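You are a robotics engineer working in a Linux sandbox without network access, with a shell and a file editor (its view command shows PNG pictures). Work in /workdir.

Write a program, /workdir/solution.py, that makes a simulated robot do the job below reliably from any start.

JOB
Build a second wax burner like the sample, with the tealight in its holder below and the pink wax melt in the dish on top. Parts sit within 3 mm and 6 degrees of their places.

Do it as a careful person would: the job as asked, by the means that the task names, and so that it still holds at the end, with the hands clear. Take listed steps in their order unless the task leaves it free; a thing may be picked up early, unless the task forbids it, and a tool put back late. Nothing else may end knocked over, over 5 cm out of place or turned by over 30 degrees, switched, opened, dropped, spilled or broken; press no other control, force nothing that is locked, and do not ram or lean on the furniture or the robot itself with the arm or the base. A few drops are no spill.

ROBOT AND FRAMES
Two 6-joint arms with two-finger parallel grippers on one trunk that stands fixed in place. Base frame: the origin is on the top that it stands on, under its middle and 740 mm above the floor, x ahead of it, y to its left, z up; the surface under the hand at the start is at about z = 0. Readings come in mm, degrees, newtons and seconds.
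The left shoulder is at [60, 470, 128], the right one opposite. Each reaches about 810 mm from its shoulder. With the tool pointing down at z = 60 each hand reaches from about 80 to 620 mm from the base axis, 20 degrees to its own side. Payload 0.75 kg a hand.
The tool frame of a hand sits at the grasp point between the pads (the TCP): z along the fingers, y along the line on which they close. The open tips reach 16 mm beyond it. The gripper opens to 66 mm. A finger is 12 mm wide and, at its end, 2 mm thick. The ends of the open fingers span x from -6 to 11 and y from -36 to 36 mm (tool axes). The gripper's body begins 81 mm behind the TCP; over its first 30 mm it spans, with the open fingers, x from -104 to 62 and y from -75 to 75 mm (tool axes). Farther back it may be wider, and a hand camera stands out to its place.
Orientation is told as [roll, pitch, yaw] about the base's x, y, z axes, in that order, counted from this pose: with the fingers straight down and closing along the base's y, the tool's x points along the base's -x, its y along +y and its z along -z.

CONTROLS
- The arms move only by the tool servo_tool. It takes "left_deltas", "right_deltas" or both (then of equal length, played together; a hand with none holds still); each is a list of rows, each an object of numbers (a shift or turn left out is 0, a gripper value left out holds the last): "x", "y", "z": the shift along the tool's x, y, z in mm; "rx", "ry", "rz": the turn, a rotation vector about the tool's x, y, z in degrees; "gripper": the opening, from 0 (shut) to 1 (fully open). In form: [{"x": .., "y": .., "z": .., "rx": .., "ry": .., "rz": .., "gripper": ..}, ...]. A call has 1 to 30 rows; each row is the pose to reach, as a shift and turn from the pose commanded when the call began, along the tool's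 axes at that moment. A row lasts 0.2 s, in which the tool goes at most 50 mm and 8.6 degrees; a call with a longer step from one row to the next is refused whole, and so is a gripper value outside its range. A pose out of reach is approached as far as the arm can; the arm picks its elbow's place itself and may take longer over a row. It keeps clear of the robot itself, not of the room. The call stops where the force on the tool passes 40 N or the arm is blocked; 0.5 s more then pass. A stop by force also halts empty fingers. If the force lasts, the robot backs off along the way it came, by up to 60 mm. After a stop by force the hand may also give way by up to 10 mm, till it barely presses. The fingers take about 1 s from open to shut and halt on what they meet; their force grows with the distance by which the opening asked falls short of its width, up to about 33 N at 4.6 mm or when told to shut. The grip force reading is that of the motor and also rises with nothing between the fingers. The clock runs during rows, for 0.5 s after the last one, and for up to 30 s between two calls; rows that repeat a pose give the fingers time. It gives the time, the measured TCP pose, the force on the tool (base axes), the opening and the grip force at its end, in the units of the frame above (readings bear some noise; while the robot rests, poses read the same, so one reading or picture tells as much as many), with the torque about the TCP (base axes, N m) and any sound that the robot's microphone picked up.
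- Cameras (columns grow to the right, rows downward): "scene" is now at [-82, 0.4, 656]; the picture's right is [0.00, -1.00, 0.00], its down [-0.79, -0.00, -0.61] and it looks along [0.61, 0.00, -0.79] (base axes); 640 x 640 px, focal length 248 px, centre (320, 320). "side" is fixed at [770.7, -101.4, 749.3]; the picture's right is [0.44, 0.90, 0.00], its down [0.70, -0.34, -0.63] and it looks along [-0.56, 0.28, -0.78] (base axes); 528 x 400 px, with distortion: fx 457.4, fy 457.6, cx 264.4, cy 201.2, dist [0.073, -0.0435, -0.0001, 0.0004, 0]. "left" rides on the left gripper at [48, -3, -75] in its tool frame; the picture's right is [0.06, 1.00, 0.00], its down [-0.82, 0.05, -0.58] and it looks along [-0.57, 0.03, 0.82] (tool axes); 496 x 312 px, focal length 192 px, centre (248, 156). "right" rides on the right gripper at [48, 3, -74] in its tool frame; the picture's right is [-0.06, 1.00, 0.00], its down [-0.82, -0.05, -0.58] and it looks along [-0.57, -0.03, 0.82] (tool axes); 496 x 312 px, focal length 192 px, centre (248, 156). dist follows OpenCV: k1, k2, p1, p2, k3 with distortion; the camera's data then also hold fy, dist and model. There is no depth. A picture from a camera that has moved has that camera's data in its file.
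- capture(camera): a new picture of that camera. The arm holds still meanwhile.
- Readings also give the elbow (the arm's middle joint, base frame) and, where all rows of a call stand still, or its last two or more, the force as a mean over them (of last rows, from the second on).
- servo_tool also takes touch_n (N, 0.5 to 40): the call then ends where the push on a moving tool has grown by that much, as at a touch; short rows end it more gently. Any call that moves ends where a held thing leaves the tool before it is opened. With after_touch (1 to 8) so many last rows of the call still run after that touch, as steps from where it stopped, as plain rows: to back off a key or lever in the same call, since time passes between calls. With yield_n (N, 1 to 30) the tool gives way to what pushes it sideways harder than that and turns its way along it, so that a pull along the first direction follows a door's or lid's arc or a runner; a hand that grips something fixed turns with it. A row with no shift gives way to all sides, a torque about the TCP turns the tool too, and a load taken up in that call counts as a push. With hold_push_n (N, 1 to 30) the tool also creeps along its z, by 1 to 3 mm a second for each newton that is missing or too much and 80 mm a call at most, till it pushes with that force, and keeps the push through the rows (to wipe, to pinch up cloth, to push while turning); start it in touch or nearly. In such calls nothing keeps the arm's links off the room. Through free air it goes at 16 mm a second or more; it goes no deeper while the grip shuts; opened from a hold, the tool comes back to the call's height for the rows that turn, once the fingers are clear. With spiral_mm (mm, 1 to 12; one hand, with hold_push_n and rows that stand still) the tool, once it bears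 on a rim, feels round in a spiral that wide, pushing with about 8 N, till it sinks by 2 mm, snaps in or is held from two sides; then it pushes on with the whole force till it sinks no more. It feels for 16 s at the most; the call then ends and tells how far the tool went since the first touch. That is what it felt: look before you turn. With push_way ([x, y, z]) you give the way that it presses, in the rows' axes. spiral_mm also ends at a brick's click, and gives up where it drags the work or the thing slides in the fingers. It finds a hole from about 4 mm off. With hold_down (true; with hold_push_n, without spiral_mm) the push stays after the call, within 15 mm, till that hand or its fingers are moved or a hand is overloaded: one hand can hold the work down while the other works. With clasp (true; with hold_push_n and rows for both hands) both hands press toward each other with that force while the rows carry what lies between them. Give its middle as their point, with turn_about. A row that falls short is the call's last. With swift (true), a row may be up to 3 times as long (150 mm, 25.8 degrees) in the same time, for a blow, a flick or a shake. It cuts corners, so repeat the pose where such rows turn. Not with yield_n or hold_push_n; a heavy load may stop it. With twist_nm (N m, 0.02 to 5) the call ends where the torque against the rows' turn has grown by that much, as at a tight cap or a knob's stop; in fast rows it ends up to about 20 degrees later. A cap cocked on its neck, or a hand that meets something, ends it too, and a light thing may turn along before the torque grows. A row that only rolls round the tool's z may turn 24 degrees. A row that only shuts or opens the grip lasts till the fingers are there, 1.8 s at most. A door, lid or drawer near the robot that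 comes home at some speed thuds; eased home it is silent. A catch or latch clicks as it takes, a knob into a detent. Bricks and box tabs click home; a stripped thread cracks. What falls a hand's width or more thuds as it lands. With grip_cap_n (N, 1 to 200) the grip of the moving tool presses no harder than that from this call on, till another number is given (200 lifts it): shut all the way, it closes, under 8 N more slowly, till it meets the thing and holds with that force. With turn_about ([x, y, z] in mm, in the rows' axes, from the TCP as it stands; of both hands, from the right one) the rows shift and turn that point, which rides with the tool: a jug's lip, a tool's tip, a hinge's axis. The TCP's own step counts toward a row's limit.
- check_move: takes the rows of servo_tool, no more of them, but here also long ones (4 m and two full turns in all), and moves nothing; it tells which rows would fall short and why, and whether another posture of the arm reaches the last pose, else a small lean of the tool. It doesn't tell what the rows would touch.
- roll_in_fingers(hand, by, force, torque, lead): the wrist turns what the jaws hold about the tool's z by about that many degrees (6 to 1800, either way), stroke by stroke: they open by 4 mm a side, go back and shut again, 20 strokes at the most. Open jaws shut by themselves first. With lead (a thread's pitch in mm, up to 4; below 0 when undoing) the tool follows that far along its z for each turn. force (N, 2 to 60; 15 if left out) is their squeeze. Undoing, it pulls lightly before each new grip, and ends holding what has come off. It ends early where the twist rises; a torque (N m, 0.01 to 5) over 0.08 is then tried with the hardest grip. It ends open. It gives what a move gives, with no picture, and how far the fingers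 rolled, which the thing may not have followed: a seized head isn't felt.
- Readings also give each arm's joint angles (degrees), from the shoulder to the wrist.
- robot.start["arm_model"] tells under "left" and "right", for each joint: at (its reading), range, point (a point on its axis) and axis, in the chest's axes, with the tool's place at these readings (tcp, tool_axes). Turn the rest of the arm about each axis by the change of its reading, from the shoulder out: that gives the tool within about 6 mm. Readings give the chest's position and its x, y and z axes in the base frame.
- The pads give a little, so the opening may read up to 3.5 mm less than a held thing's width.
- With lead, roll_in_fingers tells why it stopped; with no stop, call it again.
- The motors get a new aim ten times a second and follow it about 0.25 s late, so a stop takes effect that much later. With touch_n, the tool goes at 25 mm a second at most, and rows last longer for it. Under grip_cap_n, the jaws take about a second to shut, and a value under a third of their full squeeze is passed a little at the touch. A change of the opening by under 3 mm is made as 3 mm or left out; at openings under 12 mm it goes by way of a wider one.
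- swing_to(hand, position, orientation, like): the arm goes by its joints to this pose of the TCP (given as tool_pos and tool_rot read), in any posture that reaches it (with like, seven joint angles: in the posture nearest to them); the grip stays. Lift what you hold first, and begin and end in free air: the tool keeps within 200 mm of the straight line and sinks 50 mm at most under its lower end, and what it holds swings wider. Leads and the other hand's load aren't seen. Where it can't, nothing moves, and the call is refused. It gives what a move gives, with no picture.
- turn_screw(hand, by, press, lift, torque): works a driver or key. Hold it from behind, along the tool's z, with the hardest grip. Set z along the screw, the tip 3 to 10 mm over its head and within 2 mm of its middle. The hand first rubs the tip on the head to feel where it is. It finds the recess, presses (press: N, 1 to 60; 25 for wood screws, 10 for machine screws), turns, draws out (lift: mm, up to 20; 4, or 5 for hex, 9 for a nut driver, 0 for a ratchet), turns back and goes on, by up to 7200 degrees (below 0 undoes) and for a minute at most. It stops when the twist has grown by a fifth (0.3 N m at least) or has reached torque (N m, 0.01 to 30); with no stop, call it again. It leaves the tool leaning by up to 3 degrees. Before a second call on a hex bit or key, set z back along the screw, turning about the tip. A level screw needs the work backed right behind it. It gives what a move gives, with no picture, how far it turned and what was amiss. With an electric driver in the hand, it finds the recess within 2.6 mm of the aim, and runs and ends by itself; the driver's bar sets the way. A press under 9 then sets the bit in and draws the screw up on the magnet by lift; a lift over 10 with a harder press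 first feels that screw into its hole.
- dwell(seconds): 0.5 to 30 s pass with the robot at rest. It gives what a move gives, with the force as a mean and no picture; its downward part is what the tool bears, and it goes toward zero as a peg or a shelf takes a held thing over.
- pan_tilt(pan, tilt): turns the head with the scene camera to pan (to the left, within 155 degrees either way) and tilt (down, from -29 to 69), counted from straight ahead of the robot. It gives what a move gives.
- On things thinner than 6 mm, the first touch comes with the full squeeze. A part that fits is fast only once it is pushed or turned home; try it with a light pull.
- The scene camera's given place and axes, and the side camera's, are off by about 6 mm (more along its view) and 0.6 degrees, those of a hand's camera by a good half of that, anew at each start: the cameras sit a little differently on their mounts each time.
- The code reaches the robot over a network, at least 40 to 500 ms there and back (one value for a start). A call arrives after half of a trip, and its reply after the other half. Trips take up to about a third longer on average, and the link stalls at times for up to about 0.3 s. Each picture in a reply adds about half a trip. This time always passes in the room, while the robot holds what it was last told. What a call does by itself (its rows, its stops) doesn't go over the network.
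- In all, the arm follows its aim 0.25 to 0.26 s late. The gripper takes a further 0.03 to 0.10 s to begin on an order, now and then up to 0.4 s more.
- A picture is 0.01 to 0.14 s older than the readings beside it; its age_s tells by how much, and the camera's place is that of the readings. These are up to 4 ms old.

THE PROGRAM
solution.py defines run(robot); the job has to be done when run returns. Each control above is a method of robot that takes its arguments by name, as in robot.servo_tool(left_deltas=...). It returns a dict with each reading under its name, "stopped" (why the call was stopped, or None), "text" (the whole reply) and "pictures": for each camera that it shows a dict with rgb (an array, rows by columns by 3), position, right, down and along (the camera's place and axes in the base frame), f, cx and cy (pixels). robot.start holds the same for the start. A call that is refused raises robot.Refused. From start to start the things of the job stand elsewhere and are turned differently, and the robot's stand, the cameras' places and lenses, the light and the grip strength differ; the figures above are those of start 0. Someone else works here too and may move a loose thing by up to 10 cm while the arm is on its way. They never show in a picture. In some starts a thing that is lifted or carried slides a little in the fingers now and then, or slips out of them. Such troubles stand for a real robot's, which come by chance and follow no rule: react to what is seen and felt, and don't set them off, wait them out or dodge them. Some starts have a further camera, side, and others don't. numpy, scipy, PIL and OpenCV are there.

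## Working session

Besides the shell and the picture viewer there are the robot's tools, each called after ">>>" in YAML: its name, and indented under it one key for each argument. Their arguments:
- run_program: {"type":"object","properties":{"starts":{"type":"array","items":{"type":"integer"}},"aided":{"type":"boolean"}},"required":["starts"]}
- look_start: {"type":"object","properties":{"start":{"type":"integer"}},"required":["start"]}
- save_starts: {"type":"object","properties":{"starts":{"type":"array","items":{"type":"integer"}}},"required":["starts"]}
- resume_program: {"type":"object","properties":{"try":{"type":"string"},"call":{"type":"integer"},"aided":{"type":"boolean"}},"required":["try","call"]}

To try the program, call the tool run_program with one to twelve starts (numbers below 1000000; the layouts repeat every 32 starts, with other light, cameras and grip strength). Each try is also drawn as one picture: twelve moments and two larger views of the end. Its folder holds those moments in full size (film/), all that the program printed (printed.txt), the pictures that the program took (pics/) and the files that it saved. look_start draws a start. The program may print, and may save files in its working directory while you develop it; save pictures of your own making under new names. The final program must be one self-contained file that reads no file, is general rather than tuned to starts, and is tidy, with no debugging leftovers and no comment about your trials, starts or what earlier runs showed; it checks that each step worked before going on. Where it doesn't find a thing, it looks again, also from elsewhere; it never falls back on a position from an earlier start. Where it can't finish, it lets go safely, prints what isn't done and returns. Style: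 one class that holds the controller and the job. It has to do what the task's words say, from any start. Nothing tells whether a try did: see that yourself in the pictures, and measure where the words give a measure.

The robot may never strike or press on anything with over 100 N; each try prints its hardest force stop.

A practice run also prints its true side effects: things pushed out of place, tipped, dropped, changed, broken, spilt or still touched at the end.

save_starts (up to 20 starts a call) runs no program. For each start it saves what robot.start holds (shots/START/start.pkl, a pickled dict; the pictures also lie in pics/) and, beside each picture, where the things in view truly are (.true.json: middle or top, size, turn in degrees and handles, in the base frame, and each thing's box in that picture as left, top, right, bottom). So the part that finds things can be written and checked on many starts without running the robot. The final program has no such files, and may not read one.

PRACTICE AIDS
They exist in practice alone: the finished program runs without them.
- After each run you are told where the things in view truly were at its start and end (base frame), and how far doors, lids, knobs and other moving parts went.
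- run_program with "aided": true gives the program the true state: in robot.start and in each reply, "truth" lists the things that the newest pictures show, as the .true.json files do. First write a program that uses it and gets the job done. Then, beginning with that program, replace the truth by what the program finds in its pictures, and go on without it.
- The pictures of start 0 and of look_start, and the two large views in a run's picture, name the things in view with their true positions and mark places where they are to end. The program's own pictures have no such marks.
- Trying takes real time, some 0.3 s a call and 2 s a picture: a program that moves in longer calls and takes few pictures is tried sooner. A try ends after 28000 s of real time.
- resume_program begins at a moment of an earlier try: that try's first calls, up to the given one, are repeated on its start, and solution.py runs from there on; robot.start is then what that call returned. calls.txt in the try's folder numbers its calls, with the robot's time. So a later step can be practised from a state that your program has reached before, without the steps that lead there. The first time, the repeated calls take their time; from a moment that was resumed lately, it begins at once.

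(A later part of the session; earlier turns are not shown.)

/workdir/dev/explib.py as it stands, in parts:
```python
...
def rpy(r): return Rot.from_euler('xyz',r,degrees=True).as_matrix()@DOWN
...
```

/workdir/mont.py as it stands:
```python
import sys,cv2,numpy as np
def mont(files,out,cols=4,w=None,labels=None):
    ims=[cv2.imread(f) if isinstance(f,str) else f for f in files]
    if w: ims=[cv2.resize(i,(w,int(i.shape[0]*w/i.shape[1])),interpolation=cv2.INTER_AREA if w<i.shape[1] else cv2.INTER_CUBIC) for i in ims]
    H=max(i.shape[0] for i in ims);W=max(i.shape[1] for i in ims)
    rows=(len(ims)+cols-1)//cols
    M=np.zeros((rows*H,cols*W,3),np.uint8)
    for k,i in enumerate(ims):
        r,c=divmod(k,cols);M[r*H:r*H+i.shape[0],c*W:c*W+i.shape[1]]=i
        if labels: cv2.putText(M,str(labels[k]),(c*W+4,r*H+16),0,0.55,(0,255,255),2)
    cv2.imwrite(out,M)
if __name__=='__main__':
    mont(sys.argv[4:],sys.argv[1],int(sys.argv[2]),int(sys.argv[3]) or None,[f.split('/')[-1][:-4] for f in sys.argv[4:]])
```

```bash
cd /workdir; ls runs/004_start0 runs/004_start0/pics; cut -c1-260 runs/004_start0/printed.txt | head -90; head -20 runs/004_start0/calls.txt | cut -c1-200
```

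```text
runs/004_start0:
calls.txt
film
film.png
log.pkl
pics
printed.txt
solution.py

runs/004_start0/pics:
000_left.json
000_left.png
000_right.json
000_right.png
000_scene.json
000_scene.png
000_side.json
000_side.png
002_left.json
002_left.png
005_left.json
005_left.png
009_left.json
009_left.png
012_left.json
012_left.png
016_left.json
016_left.png
064_left.json
064_left.png
066_left.json
066_left.png
068_left.json
068_left.png
071_left.json
071_left.png
<class 'list'> [{'name': 'burner base', 'centre': [368.0, 184.0, 18.0], 'size': [112.0, 112.0, 18.0], 'yaw': 86.0, 'tilt': 0, 'foot_top_z': [9.0, 27.0]}, {'name': 'brass leg', 'centre': [448.0, 291.0, 65.0], 'size': [13.0, 13.0, 103.0], 'yaw': 86.0, 'tilt': 0,
['Refused', 'start']
go left [348. 184. 200.] -> [347.0, 187.1, 199.0] [0.6, 0.4, 0.2] [-2.3, 3.2, -1.5] None 2.4 []
time: 2.4
left_tool_pos: [347.0, 187.1, 199.0]
left_tool_rot: [0.6, 0.4, 0.2]
left_ft_force: [-2.3, 3.2, -1.5]
left_torque: [0.01, 0.05, -0.04]
left_width: 66.0
left_grip_force: 0.0
left_joint angles: [44.7, 9.1, 0.0, 84.0, -0.2, 87.6, 44.8]
left_elbow: [135.0, 394.9, 414.9]
right_tool_pos: [286.2, 1.8, 223.3]
right_tool_rot: [-1.0, 0.8, 0.7]
right_ft_force: [0.6, 2.0, 0.2]
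right_torque: [-0.05, -0.01, 0.0]
right_width: 66.0
right_grip_force: 0.0
right_joint angles: [64.2, 45.6, 0.0, 19.2, 0.4, 116.4, 63.6]
right_elbow: [170.9, -238.9, 295.1]
left joints allow a turn about the tool's z of: [220.0, -130.0]
chest position: [-0.0, -0.1, 128.0]
chest axes: [[1.0, 0.0, 0.0], [0.0, 1.0, 0.0], [0.0, 0.0, 1.0]]
head pan, tilt: [0.2, 52.6]
taken ['stopped', 'text', 'taken', 'truth', 'pictures']
go left [348. 184. 140.] -> [352.3, 181.4, 144.4] [-0.5, -0.8, 0.1] [1.0, -0.3, 1.1] None 4.0 []
go left [348. 184. 140.] -> [348.5, 183.6, 138.7] [0.0, -0.2, 0.0] [-0.1, -1.2, 1.7] None 5.0 []
go left [348. 184. 100.] -> [347.4, 183.2, 101.8] [0.0, 0.0, -0.2] [-0.4, -0.5, 1.2] None 6.4 []
go left [348. 184. 100.] -> [347.6, 183.2, 99.9] [-0.1, -0.1, -0.2] [0.3, -0.2, 1.2] None 7.4 []
go left [348. 184.  70.] -> [346.8, 184.1, 69.9] [-0.1, -0.1, -0.1] [0.2, -0.5, 0.9] None 8.7 []
go left [348. 184.  70.] -> [345.7, 184.3, 68.3] [0.0, 0.3, 0.0] [-0.6, 0.4, 0.6] None 9.7 []
go left [318. 184.  70.] -> [321.0, 185.4, 63.7] [1.0, 0.8, 0.2] [2.2, -3.7, -0.1] None 11.1 []
go left [318. 184.  70.] -> [317.6, 185.2, 69.9] [0.2, -0.1, 0.3] [2.3, -2.9, 0.3] None 12.1 []
[1, 0, 0] [317.0, 184.9, 70.1] [0.1, -0.1, 0.3] [3.2, -2.2, -1.5] [48.0, 11.6, 0.0, 106.2, -0.2, 62.3, 48.3] 13.1
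[1, 0, 0] [315.8, 184.0, 70.8] [0.1, -0.1, 0.2] [3.3, -2.5, -0.8] [48.2, 11.5, 0.0, 106.3, -0.2, 62.3, 48.5] 13.9
[1, 0, 0] [315.4, 184.5, 70.3] [0.2, -0.1, 0.2] [2.2, -2.3, -0.5] [48.3, 11.5, 0.0, 106.4, -0.2, 62.2, 48.5] 14.7
[1, 0, 0] [314.1, 183.9, 70.8] [0.1, -0.1, 0.2] [3.4, -1.9, -0.6] [48.5, 11.3, 0.0, 106.5, -0.2, 62.2, 48.7] 15.5
[1, 0, 0] [313.4, 184.6, 70.1] [0.1, -0.1, 0.2] [2.7, -2.4, -0.4] [48.5, 11.3, 0.0, 106.7, -0.2, 62.1, 48.7] 16.3
[-1, 0, 0] [313.4, 184.5, 70.1] [0.1, -0.2, 0.2] [2.1, -1.4, -0.2] [48.5, 11.2, 0.0, 106.7, -0.2, 62.0, 48.7] 17.1
[-1, 0, 0] [313.4, 184.6, 70.1] [0.1, -0.2, 0.2] [1.6, -1.0, -1.0] [48.5, 11.2, 0.0, 106.8, -0.2, 62.0, 48.7] 17.9
[-1, 0, 0] [313.2, 184.8, 70.2] [0.2, -0.1, 0.2] [1.2, 0.1, -1.0] [48.5, 11.2, 0.0, 106.8, -0.2, 62.1, 48.7] 18.8
[-1, 0, 0] [313.2, 184.8, 70.3] [0.2, -0.1, 0.2] [0.8, -1.0, -0.5] [48.5, 11.2, 0.0, 106.8, -0.2, 62.1, 48.7] 19.6
[-1, 0, 0] [313.3, 184.8, 70.4] [0.1, -0.1, 0.2] [-0.4, 0.6, -1.5] [48.5, 11.2, 0.0, 106.7, -0.2, 62.1, 48.7] 20.4
[-1, 0, 0] [313.7, 184.1, 71.3] [0.1, -0.2, 0.2] [-1.5, 1.6, -1.8] [48.5, 11.2, 0.0, 106.6, -0.2, 62.2, 48.7] 21.2
[-1, 0, 0] [314.9, 184.4, 71.4] [-0.1, -0.2, 0.1] [-2.0, 1.0, -1.1] [48.3, 11.2, 0.0, 106.5, 0.0, 62.1, 48.3] 22.0
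[-1, 0, 0] [316.2, 184.4, 72.3] [-0.2, -0.2, 0.1] [-1.6, 1.5, -0.8] [48.1, 11.2, 0.0, 106.4, 0.0, 62.2, 48.2] 22.8
[0, 1, 0] [317.2, 185.1, 72.4] [-0.2, -0.2, 0.1] [-0.8, 0.8, -0.4] [47.9, 11.2, 0.0, 106.3, 0.0, 62.2, 48.0] 23.6
[0, 1, 0] [317.6, 184.8, 72.4] [-0.3, -0.3, 0.1] [0.2, -1.2, 0.7] [47.9, 11.2, 0.0, 106.3, 0.0, 62.1, 48.0] 24.4
[0, 1, 0] [317.7, 184.9, 72.7] [-0.3, -0.3, 0.1] [0.7, -1.2, 0.4] [47.9, 11.2, 0.0, 106.3, 0.0, 62.1, 47.9] 25.2
[0, 1, 0] [318.8, 186.1, 72.3] [-0.3, -0.4, 0.1] [1.1, -1.1, 0.1] [47.7, 11.2, 0.0, 106.4, 0.0, 62.0, 47.7] 26.0
[0, 1, 0] [318.8, 186.6, 71.9] [-0.3, -0.3, 0.1] [0.8, -2.0, -0.2] [47.6, 11.2, 0.0, 106.5, 0.0, 62.0, 47.6] 26.9
[0, -1, 0] [318.8, 186.6, 71.8] [-0.3, -0.3, 0.1] [0.9, -1.2, 0.1] [47.6, 11.2, 0.0, 106.5, 0.0, 62.0, 47.6] 27.7
[0, -1, 0] [318.7, 186.7, 71.9] [-0.3, -0.3, 0.1] [-0.4, 0.5, 0.6] [47.6, 11.2, 0.0, 106.5, 0.0, 62.0, 47.6] 28.5
[0, -1, 0] [318.8, 186.7, 71.9] [-0.3, -0.3, 0.1] [-0.3, 0.5, -0.6] [47.6, 11.1, 0.0, 106.5, 0.0, 62.0, 47.6] 29.3
[0, -1, 0] [318.8, 186.6, 72.0] [-0.3, -0.3, 0.1] [-0.8, -0.2, 0.0] [47.6, 11.1, 0.0, 106.4, 0.0, 62.0, 47.6] 30.1
[0, -1, 0] [318.6, 186.9, 72.1] [-0.2, -0.2, 0.1] [-0.6, 2.0, -0.1] [47.6, 11.1, 0.0, 106.4, 0.0, 62.1, 47.6] 30.9
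[0, -1, 0] [318.7, 186.7, 72.2] [-0.2, -0.2, 0.1] [-1.7, 1.5, -0.7] [47.6, 11.2, 0.0, 106.4, 0.0, 62.1, 47.6] 31.7
[0, -1, 0] [319.3, 185.8, 73.3] [-0.4, -0.4, 0.1] [-1.6, 2.7, -0.1] [47.6, 11.2, 0.0, 106.2, 0.0, 62.1, 47.7] 32.5
[0, -1, 0] [319.5, 185.1, 73.8] [-0.5, -0.4, 0.2] [-1.4, 2.1, -0.3] [47.6, 11.2, 0.0, 106.1, 0.0, 62.1, 47.8] 33.3
[0, 0, -1] [319.5, 185.1, 74.1] [-0.4, -0.4, 0.2] [-1.7, 2.3, -0.3] [47.7, 11.2, 0.0, 105.9, 0.0, 62.4, 47.8] 34.1
[0, 0, -1] [319.8, 184.2, 75.2] [-0.4, -0.4, 0.2] [-2.2, 2.3, -0.1] [47.7, 11.2, 0.0, 105.7, 0.0, 62.6, 47.9] 34.9
[0, 0, -1] [319.7, 184.3, 75.4] [-0.3, -0.3, 0.2] [-2.0, 2.1, -0.1] [47.7, 11.2, 0.0, 105.6, 0.0, 62.7, 47.9] 35.8
[0, 0, -1] [319.7, 184.4, 76.0] [-0.3, -0.3, 0.2] [-1.3, 1.9, -0.8] [47.7, 11.2, 0.0, 105.5, 0.0, 62.9, 47.9] 36.6
[0, 0, -1] [319.6, 184.4, 76.2] [-0.3, -0.3, 0.2] [-1.0, 2.0, -1.2] [47.7, 11.2, 0.0, 105.5, 0.0, 63.0, 47.9] 37.4
[0, 0, 1] [319.6, 184.3, 76.4] [-0.3, -0.3, 0.2] [-0.6, 2.0, 0.2] [47.7, 11.2, 0.0, 105.4, 0.0, 63.0, 47.9] 38.2
[0, 0, 1] [319.7, 184.1, 76.5] [-0.3, -0.3, 0.2] [-0.7, 2.0, -0.9] [47.7, 11.2, 0.0, 105.4, 0.0, 63.0, 47.9] 39.0
[0, 0, 1] [319.7, 183.8, 76.7] [-0.4, -0.3, 0.2] [-0.6, 1.1, 0.7] [47.8, 11.2, 0.0, 105.4, 0.0, 62.9, 47.9] 39.8
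[0, 0, 1] [320.3, 182.5, 76.8] [-0.6, -0.5, 0.2] [-0.3, 0.3, 0.2] [47.8, 11.2, 0.0, 105.4, 0.0, 62.6, 48.0] 40.6
[0, 0, 1] [320.7, 182.0, 76.7] [-0.7, -0.7, 0.2] [-0.5, 0.6, 1.1] [47.8, 11.2, 0.0, 105.4, 0.0, 62.4, 48.0] 41.4
[0, 0, 1] [320.7, 182.0, 76.6] [-0.7, -0.7, 0.2] [-0.3, 0.6, 1.0] [47.8, 11.2, 0.0, 105.4, 0.0, 62.4, 48.0] 42.2
[0, 0, 1] [321.0, 181.6, 75.5] [-0.7, -0.7, 0.2] [-0.3, 1.8, 1.4] [47.8, 11.4, 0.0, 105.4, 0.0, 62.3, 48.0] 43.0
[0, 0, 1] [321.5, 181.2, 74.7] [-0.8, -0.7, 0.2] [-0.3, 0.5, 1.3] [47.8, 11.5, 0.0, 105.4, 0.0, 62.0, 48.0] 43.8
go left [348. 184. 200.] -> [344.8, 182.5, 191.2] [0.6, 0.9, -0.4] [-0.5, 0.3, -1.0] None 45.9 []
33.0 0.1 47.3
13.0 0.0 48.8
0.0 26.0 50.2
65.7 0.2 52.1
1 2.4 s servo_tool
2 2.5 s capture
3 4.0 s servo_tool
4 5.0 s servo_tool
5 5.1 s capture
6 6.4 s servo_tool
7 7.4 s servo_tool
8 7.5 s capture
9 8.7 s servo_tool
10 9.7 s servo_tool
11 9.8 s capture
12 11.1 s servo_tool
13 12.1 s servo_tool
14 12.2 s capture
15 13.1 s servo_tool
16 13.9 s servo_tool
17 14.7 s servo_tool
18 15.5 s servo_tool
19 16.3 s servo_tool
20 17.1 s servo_tool
```

```bash
cd /workdir; python3 mont.py pics/z.png 2 992 runs/004_start0/pics/{005,009,012,016,064,068}_left.png; cat runs/004_start0/pics/016_left.json
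```

```text
{"position": [268.6, 181.6, 144.4], "right": [-0.0642, 0.9979, 0.0027], "down": [0.8155, 0.051, 0.5767], "along": [0.5753, 0.0392, -0.817], "f": 191.5, "cx": 248.0, "cy": 156.0, "age_s": 0.1}
```

View /workdir/pics/z.png

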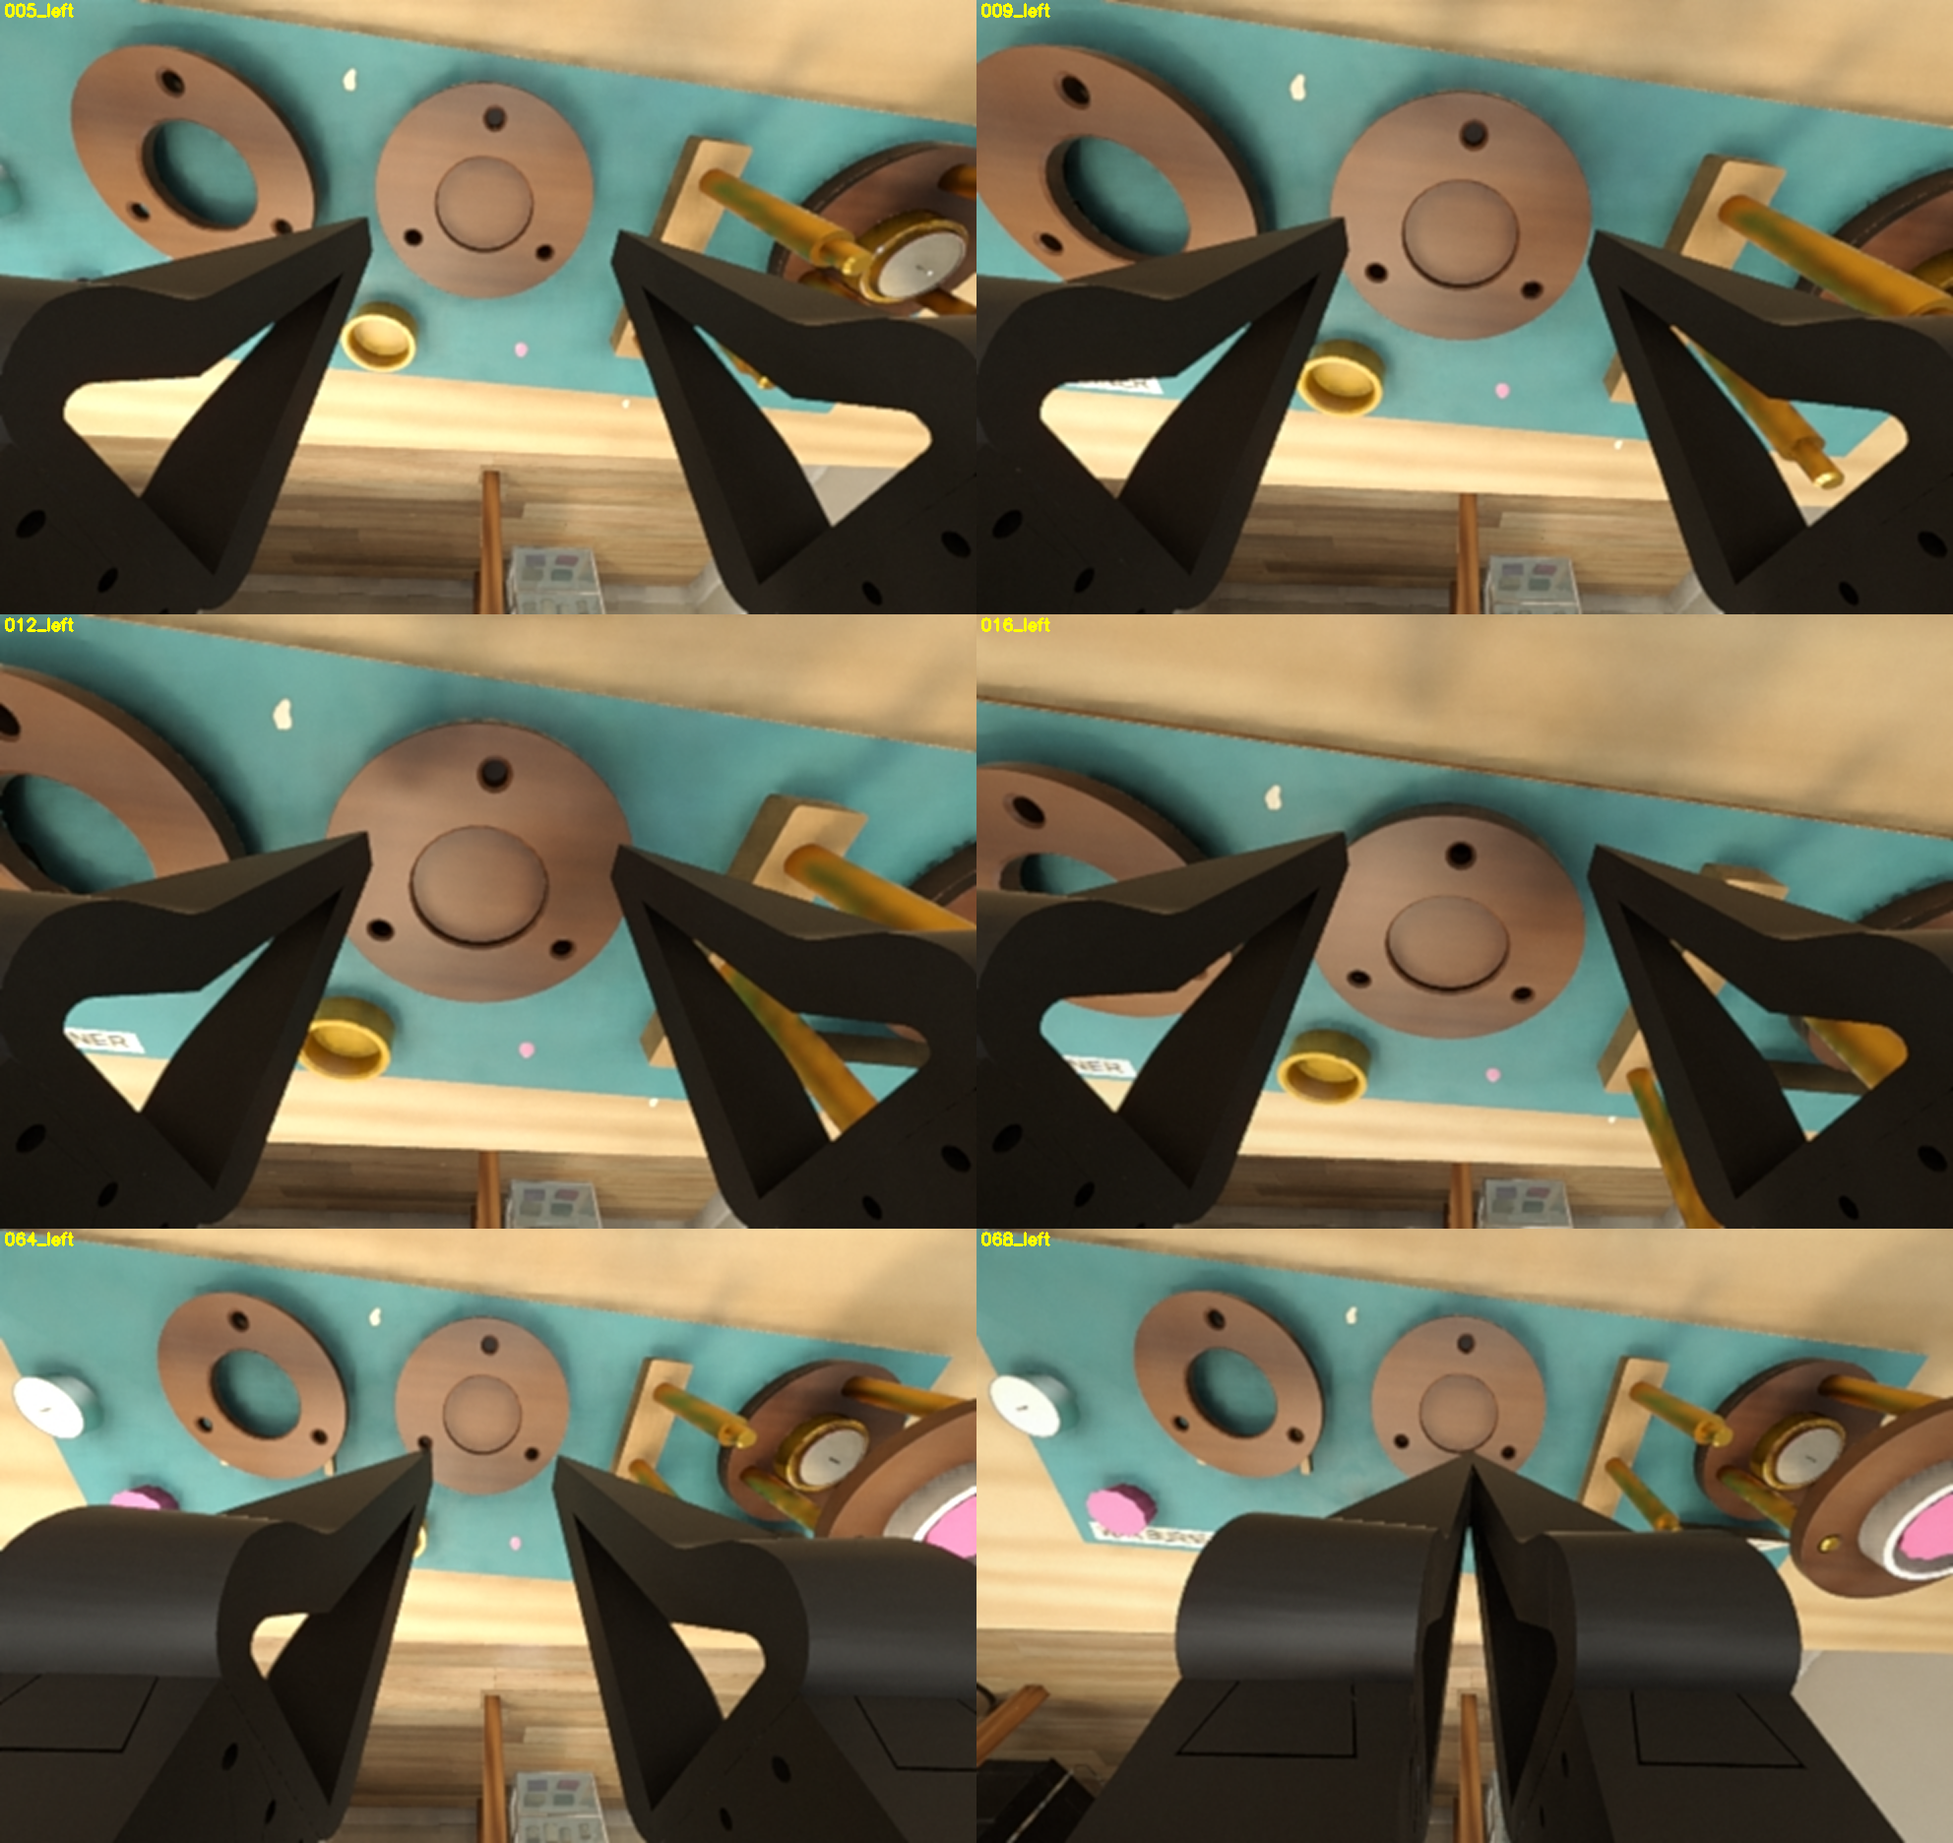

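```bash
cd /workdir; cat > dev/t1.py <<'E'
import pickle,numpy as np,sys
sys.path.insert(0,'dev')
from explib import *
np.set_printoptions(precision=2,suppress=True,linewidth=200)
for s in range(32):
    st=pickle.load(open(f'shots/{s}/start.pkl','rb'))
    out=[]
    for h in ('left','right'):
        p=st['pictures'][h];R=rpy(st[h+'_tool_rot']);t=np.array(st[h+'_tool_pos'])
        C=np.array([p['right'],p['down'],p['along']])
        out.append(f"{R.T@(p['position']-t)} {C[0]@R} {C[2]@R} f{p['f']} {p['cx']} {p['cy']} {p.get('dist')}")
    print(s,' | '.join(out), st['pictures']['scene'].get('dist'))
E
python3 dev/t1.py
python3 -c "
import cv2,numpy as np
a=cv2.imread('runs/004_start0/pics/012_left.png')[40:210,150:340]
b=cv2.imread('runs/004_start0/pics/064_left.png')[90:260,150:340]
cv2.imwrite('pics/z.png',cv2.resize(np.hstack([a,(255*(b/255.)**0.6).astype(np.uint8)]),None,fx=5,fy=5,interpolation=cv2.INTER_CUBIC))"
```

```text
0 [ 48.77  -3.08 -74.37] [0.06 1.   0.  ] [-0.57  0.03  0.82] f191.5 248.0 156.0 None | [ 47.67   2.36 -74.28] [-0.06  1.    0.  ] [-0.57 -0.03  0.82] f191.5 248.0 156.0 None None
1 [ 46.64  -2.37 -74.29] [0.06 1.   0.  ] [-0.57  0.03  0.82] f191.5 248.0 156.0 None | [ 49.72   3.59 -73.91] [-0.06  1.    0.  ] [-0.57 -0.03  0.82] f191.5 248.0 156.0 None None
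2 [ 46.43  -2.38 -74.24] [ 0.06  1.   -0.  ] [-0.57  0.04  0.82] f191.5 248.0 156.0 None | [ 49.7    3.4  -73.99] [-0.06  1.   -0.  ] [-0.57 -0.03  0.82] f191.5 248.0 156.0 None None
3 [ 48.53  -2.32 -74.09] [0.06 1.   0.  ] [-0.57  0.03  0.82] f191.5 248.0 156.0 None | [ 48.03   2.33 -74.99] [-0.06  1.   -0.  ] [-0.58 -0.03  0.82] f191.5 248.0 156.0 None None
4 [ 47.13  -2.05 -74.28] [ 0.06  1.   -0.  ] [-0.57  0.03  0.82] f191.5 248.0 156.0 None | [ 48.77   3.19 -74.98] [-0.06  1.   -0.  ] [-0.57 -0.04  0.82] f191.5 248.0 156.0 None None
5 [ 46.7   -3.04 -74.31] [0.06 1.   0.  ] [-0.57  0.03  0.82] f191.5 248.0 156.0 None | [ 48.67   3.63 -75.  ] [-0.06  1.   -0.  ] [-0.57 -0.03  0.82] f191.5 248.0 156.0 None None
6 [ 47.47  -2.02 -74.7 ] [ 0.06  1.   -0.  ] [-0.57  0.03  0.82] f191.5 248.0 156.0 None | [ 48.85   2.79 -74.56] [-0.06  1.    0.  ] [-0.57 -0.04  0.82] f191.5 248.0 156.0 None None
7 [ 46.97  -3.11 -74.29] [0.06 1.   0.  ] [-0.57  0.03  0.82] f191.5 248.0 156.0 None | [ 48.02   3.53 -74.79] [-0.06  1.    0.  ] [-0.57 -0.04  0.82] f191.5 248.0 156.0 None None
8 [ 46.94  -2.7  -74.48] [0.06 1.   0.  ] [-0.57  0.03  0.82] f191.5 248.0 156.0 None | [ 48.71   3.47 -75.11] [-0.06  1.    0.  ] [-0.57 -0.04  0.82] f191.5 248.0 156.0 None None
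9 [ 47.63  -1.65 -74.07] [0.06 1.   0.  ] [-0.57  0.03  0.82] f191.5 248.0 156.0 None | [ 48.66   2.61 -74.91] [-0.06  1.    0.  ] [-0.57 -0.04  0.82] f191.5 248.0 156.0 None None
10 [ 48.74  -1.97 -74.56] [0.06 1.   0.  ] [-0.57  0.03  0.82] f191.5 248.0 156.0 None | [ 47.95   2.06 -74.76] [-0.06  1.   -0.  ] [-0.57 -0.04  0.82] f191.5 248.0 156.0 None None
11 [ 46.88  -2.03 -74.48] [ 0.06  1.   -0.  ] [-0.57  0.03  0.82] f191.5 248.0 156.0 None | [ 48.76   3.53 -74.88] [-0.06  1.   -0.  ] [-0.57 -0.03  0.82] f191.5 248.0 156.0 None None
12 [ 47.9   -1.14 -74.59] [ 0.06  1.   -0.  ] [-0.57  0.04  0.82] f191.5 248.0 156.0 None | [ 48.98   2.56 -74.38] [-0.06  1.   -0.  ] [-0.57 -0.03  0.82] f191.5 248.0 156.0 None None
13 [ 47.76  -2.03 -74.14] [ 0.06  1.   -0.  ] [-0.57  0.04  0.82] f191.5 248.0 156.0 None | [ 48.67   2.87 -74.58] [-0.06  1.   -0.  ] [-0.57 -0.03  0.82] f191.5 248.0 156.0 None None
14 [ 49.1   -2.83 -74.65] [ 0.06  1.   -0.  ] [-0.57  0.03  0.82] f191.5 248.0 156.0 None | [ 47.39   2.16 -74.69] [-0.06  1.    0.  ] [-0.57 -0.04  0.82] f191.5 248.0 156.0 None None
15 [ 48.2   -2.02 -74.61] [ 0.06  1.   -0.  ] [-0.57  0.04  0.82] f191.5 248.0 156.0 None | [ 48.48   2.19 -74.37] [-0.06  1.   -0.  ] [-0.57 -0.03  0.82] f191.5 248.0 156.0 None None
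16 [ 47.41  -4.54 -74.4 ] [ 0.06  1.   -0.  ] [-0.57  0.03  0.82] f191.5 248.0 156.0 None | [ 47.79   3.71 -74.62] [-0.06  1.    0.  ] [-0.57 -0.04  0.82] f191.5 248.0 156.0 None None
17 [ 47.01  -3.04 -74.58] [ 0.06  1.   -0.  ] [-0.57  0.03  0.82] f191.5 248.0 156.0 None | [ 48.15   3.69 -74.88] [-0.06  1.   -0.  ] [-0.57 -0.03  0.82] f191.5 248.0 156.0 None None
18 [ 48.74  -3.21 -74.49] [ 0.06  1.   -0.  ] [-0.57  0.04  0.82] f191.5 248.0 156.0 None | [ 47.72   2.5  -74.8 ] [-0.06  1.   -0.  ] [-0.57 -0.03  0.82] f191.5 248.0 156.0 None None
19 [ 46.71  -3.46 -74.51] [0.06 1.   0.  ] [-0.57  0.03  0.82] f191.5 248.0 156.0 None | [ 48.19   3.81 -74.71] [-0.06  1.    0.  ] [-0.58 -0.03  0.82] f191.5 248.0 156.0 None None
20 [ 48.27  -1.96 -74.37] [ 0.06  1.   -0.  ] [-0.57  0.03  0.82] f191.5 248.0 156.0 None | [ 48.23   2.36 -74.78] [-0.06  1.    0.  ] [-0.57 -0.04  0.82] f191.5 248.0 156.0 None None
21 [ 47.72  -4.61 -74.24] [0.06 1.   0.  ] [-0.57  0.03  0.82] f191.5 248.0 156.0 None | [ 47.21   3.27 -74.82] [-0.06  1.    0.  ] [-0.57 -0.03  0.82] f191.5 248.0 156.0 None None
22 [ 47.26  -3.75 -74.32] [0.06 1.   0.  ] [-0.57  0.03  0.82] f191.5 248.0 156.0 None | [ 47.41   3.7  -74.92] [-0.06  1.    0.  ] [-0.57 -0.03  0.82] f191.5 248.0 156.0 None None
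23 [ 48.2   -1.67 -74.5 ] [0.06 1.   0.  ] [-0.57  0.03  0.82] f191.5 248.0 156.0 None | [ 48.62   2.41 -74.88] [-0.06  1.   -0.  ] [-0.57 -0.04  0.82] f191.5 248.0 156.0 None None
24 [ 48.94  -2.61 -74.59] [0.06 1.   0.  ] [-0.57  0.03  0.82] f191.5 248.0 156.0 None | [ 47.66   2.26 -74.77] [-0.06  1.   -0.  ] [-0.58 -0.03  0.82] f191.5 248.0 156.0 None None
25 [ 46.65  -2.87 -74.38] [0.06 1.   0.  ] [-0.57  0.03  0.82] f191.5 248.0 156.0 None | [ 48.35   3.85 -74.68] [-0.06  1.    0.  ] [-0.57 -0.03  0.82] f191.5 248.0 156.0 None None
26 [ 46.94  -2.17 -74.38] [0.06 1.   0.  ] [-0.57  0.03  0.82] f191.5 248.0 156.0 None | [ 48.68   3.56 -74.92] [-0.06  1.    0.  ] [-0.57 -0.04  0.82] f191.5 248.0 156.0 None None
27 [ 49.32  -3.62 -74.4 ] [ 0.06  1.   -0.  ] [-0.57  0.04  0.82] f191.5 248.0 156.0 None | [ 47.09   1.99 -74.88] [-0.06  1.   -0.  ] [-0.57 -0.03  0.82] f191.5 248.0 156.0 None None
28 [ 47.64  -1.79 -74.51] [ 0.06  1.   -0.  ] [-0.57  0.04  0.82] f191.5 248.0 156.0 None | [ 48.74   2.87 -74.46] [-0.06  1.   -0.  ] [-0.57 -0.03  0.82] f191.5 248.0 156.0 None None
29 [ 47.07  -3.55 -74.66] [0.06 1.   0.  ] [-0.57  0.03  0.82] f191.5 248.0 156.0 None | [ 48.01   4.02 -74.92] [-0.06  1.    0.  ] [-0.57 -0.03  0.82] f191.5 248.0 156.0 None None
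30 [ 47.6   -3.92 -74.49] [ 0.06  1.   -0.  ] [-0.57  0.04  0.82] f191.5 248.0 156.0 None | [ 47.5    3.63 -74.79] [-0.06  1.   -0.  ] [-0.57 -0.03  0.82] f191.5 248.0 156.0 None None
31 [ 48.23  -3.84 -74.82] [ 0.06  1.   -0.  ] [-0.57  0.04  0.82] f191.5 248.0 156.0 None | [ 47.07   3.27 -74.61] [-0.06  1.   -0.  ] [-0.58 -0.03  0.82] f191.5 248.0 156.0 None None
```

View /workdir/pics/z.png

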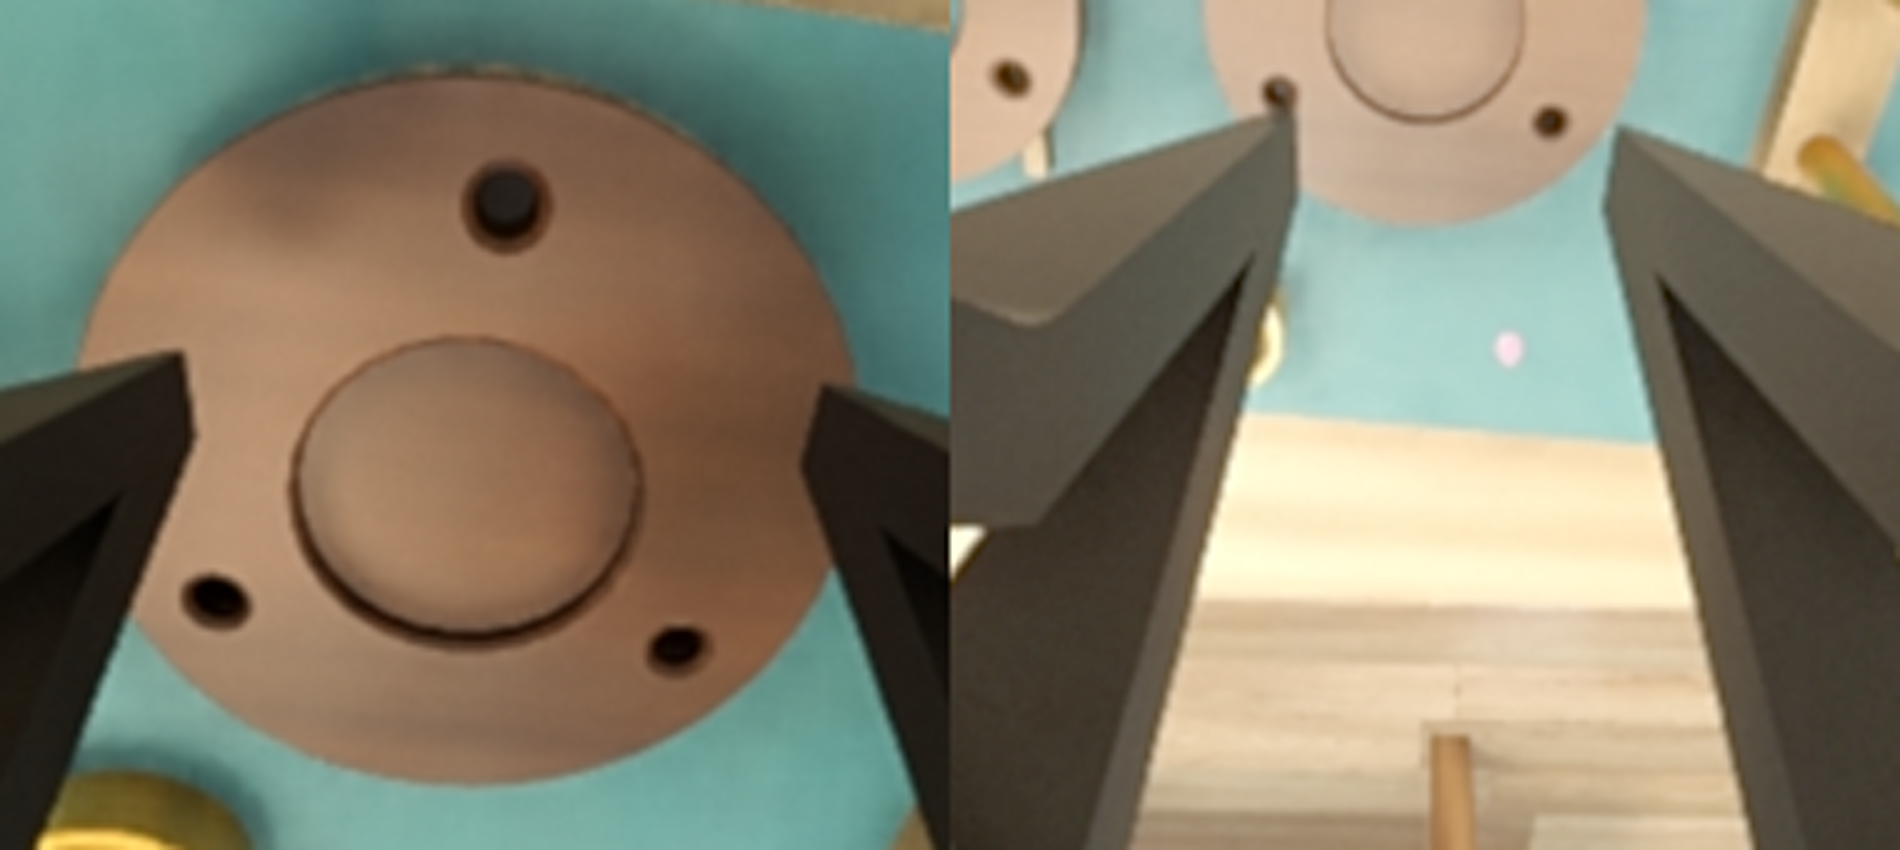

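```bash
cd /workdir; cat > dev/vis.py <<'E'
import numpy as np, cv2, json
from scipy.spatial.transform import Rotation as Rot
from scipy.optimize import least_squares
from scipy.ndimage import map_coordinates
np.set_printoptions(precision=2,suppress=True,linewidth=200)
DOWN=np.diag([-1.,1,-1])
def rpy(r): return Rot.from_euler('xyz',r,degrees=True).as_matrix()@DOWN
class Cam:
    def __init__(s,p):
        s.rgb=p['rgb']; s.t=np.array(p['position'],float); R=np.array([p['right'],p['down'],p['along']],float)
        u,_,v=np.linalg.svd(R); s.R=u@v; s.f=p['f']; s.c=np.array([p['cx'],p['cy']])
    def moved(s,x):
        import copy; o=copy.copy(s); o.t=s.t+x[:3]; o.R=s.R@Rot.from_rotvec(x[3:6],degrees=True).as_matrix().T; return o
    def proj(s,P):
        q=(np.asarray(P)-s.t)@s.R.T; return q[...,:2]/q[...,2:]*s.f+s.c-0.5
    def ray(s,uv):
        uv=np.asarray(uv,float); d=np.concatenate([(uv+0.5-s.c)/s.f,np.ones(uv.shape[:-1]+(1,))],-1); return d@s.R
    def hit(s,uv,z):
        d=s.ray(uv); return s.t+d*((z-s.t[2])/d[...,2:])
    def rect(s,c,z,half,res=0.25):
        g=np.arange(-half,half,res); X,Y=np.meshgrid(g,g,indexing='ij')
        uv=s.proj(np.stack([c[0]+X,c[1]+Y,np.full_like(X,z)],-1)).astype(np.float32)
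        return cv2.remap(s.rgb,uv[...,0],uv[...,1],cv2.INTER_CUBIC)
def load(path):
    p=json.load(open(path[:-4]+'.json')); p['rgb']=cv2.imread(path)[...,::-1].copy(); return Cam(p)
def circle(c,r,n=60,a0=0,a1=360):
    a=np.radians(np.linspace(a0,a1,n,endpoint=False)); return np.array(c)+r*np.stack([np.cos(a),np.sin(a),0*a],1), np.stack([-np.sin(a),np.cos(a),0*a],1)
def edges(cam,P,T,rng):
    uv=cam.proj(P); d=cam.proj(P+0.1*T)-uv; d/=np.linalg.norm(d,axis=1,keepdims=True); n=np.stack([d[:,1],-d[:,0]],1)
    s=np.arange(-rng-1,rng+1.01,0.25); q=uv[:,None]+n[:,None]*s[None,:,None]
    im=cam.rgb.astype(np.float32); q=q.astype(np.float32)
    pr=cv2.remap(im,q[...,0],q[...,1],cv2.INTER_CUBIC)
    g=np.linalg.norm(pr[:,6:]-pr[:,:-6],axis=2); ss=s[3:-3]
    k=g[:,1:-1].argmax(1)+1; i=np.arange(len(P)); a,b,c=g[i,k-1],g[i,k],g[i,k+1]
    off=ss[k]+0.25*np.clip((a-c)/(2*(a-2*b+c)-1e-6),-1,1)
    e=uv+n*off[:,None]
    ok=(b>12)&(k>1)&(k<g.shape[1]-2)&(uv[:,0]>3)&(uv[:,1]>3)&(uv[:,0]<im.shape[1]-4)&(uv[:,1]<im.shape[0]-4)
    return e,n,ok
def draw(cam,Ps,sc=3,pts=None):
    im=cv2.resize(cam.rgb[...,::-1],None,fx=sc,fy=sc,interpolation=cv2.INTER_CUBIC)
    for P in Ps:
        for u in cam.proj(P): cv2.circle(im,tuple(np.round((u+0.5)*sc-0.5).astype(int).tolist()),1,(0,255,0),-1)
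    return im
E
cat > dev/t2.py <<'E'
import sys; sys.path.insert(0,'dev'); sys.path.insert(0,'.')
from vis import *; from mont import mont
ims=[]
for k in ('002','005','012','016'):
    c=load(f'runs/004_start0/pics/{k}_left.png')
    b=np.array([368,184,27.]);r=np.array([363,42,28.])
    Ps=[circle(b,56)[0],circle(r,55)[0],circle(b,25)[0],circle(r,26)[0]]
    for a in (176,296,56):
        for o in (b,r): Ps.append(circle(o+42*np.array([np.cos(np.radians(a)),np.sin(np.radians(a)),0]),5,12)[0])
    ims.append(draw(c,Ps,2))
mont(ims,'pics/z.png',2)
E
python3 dev/t2.py
```

```text
(no output)
```

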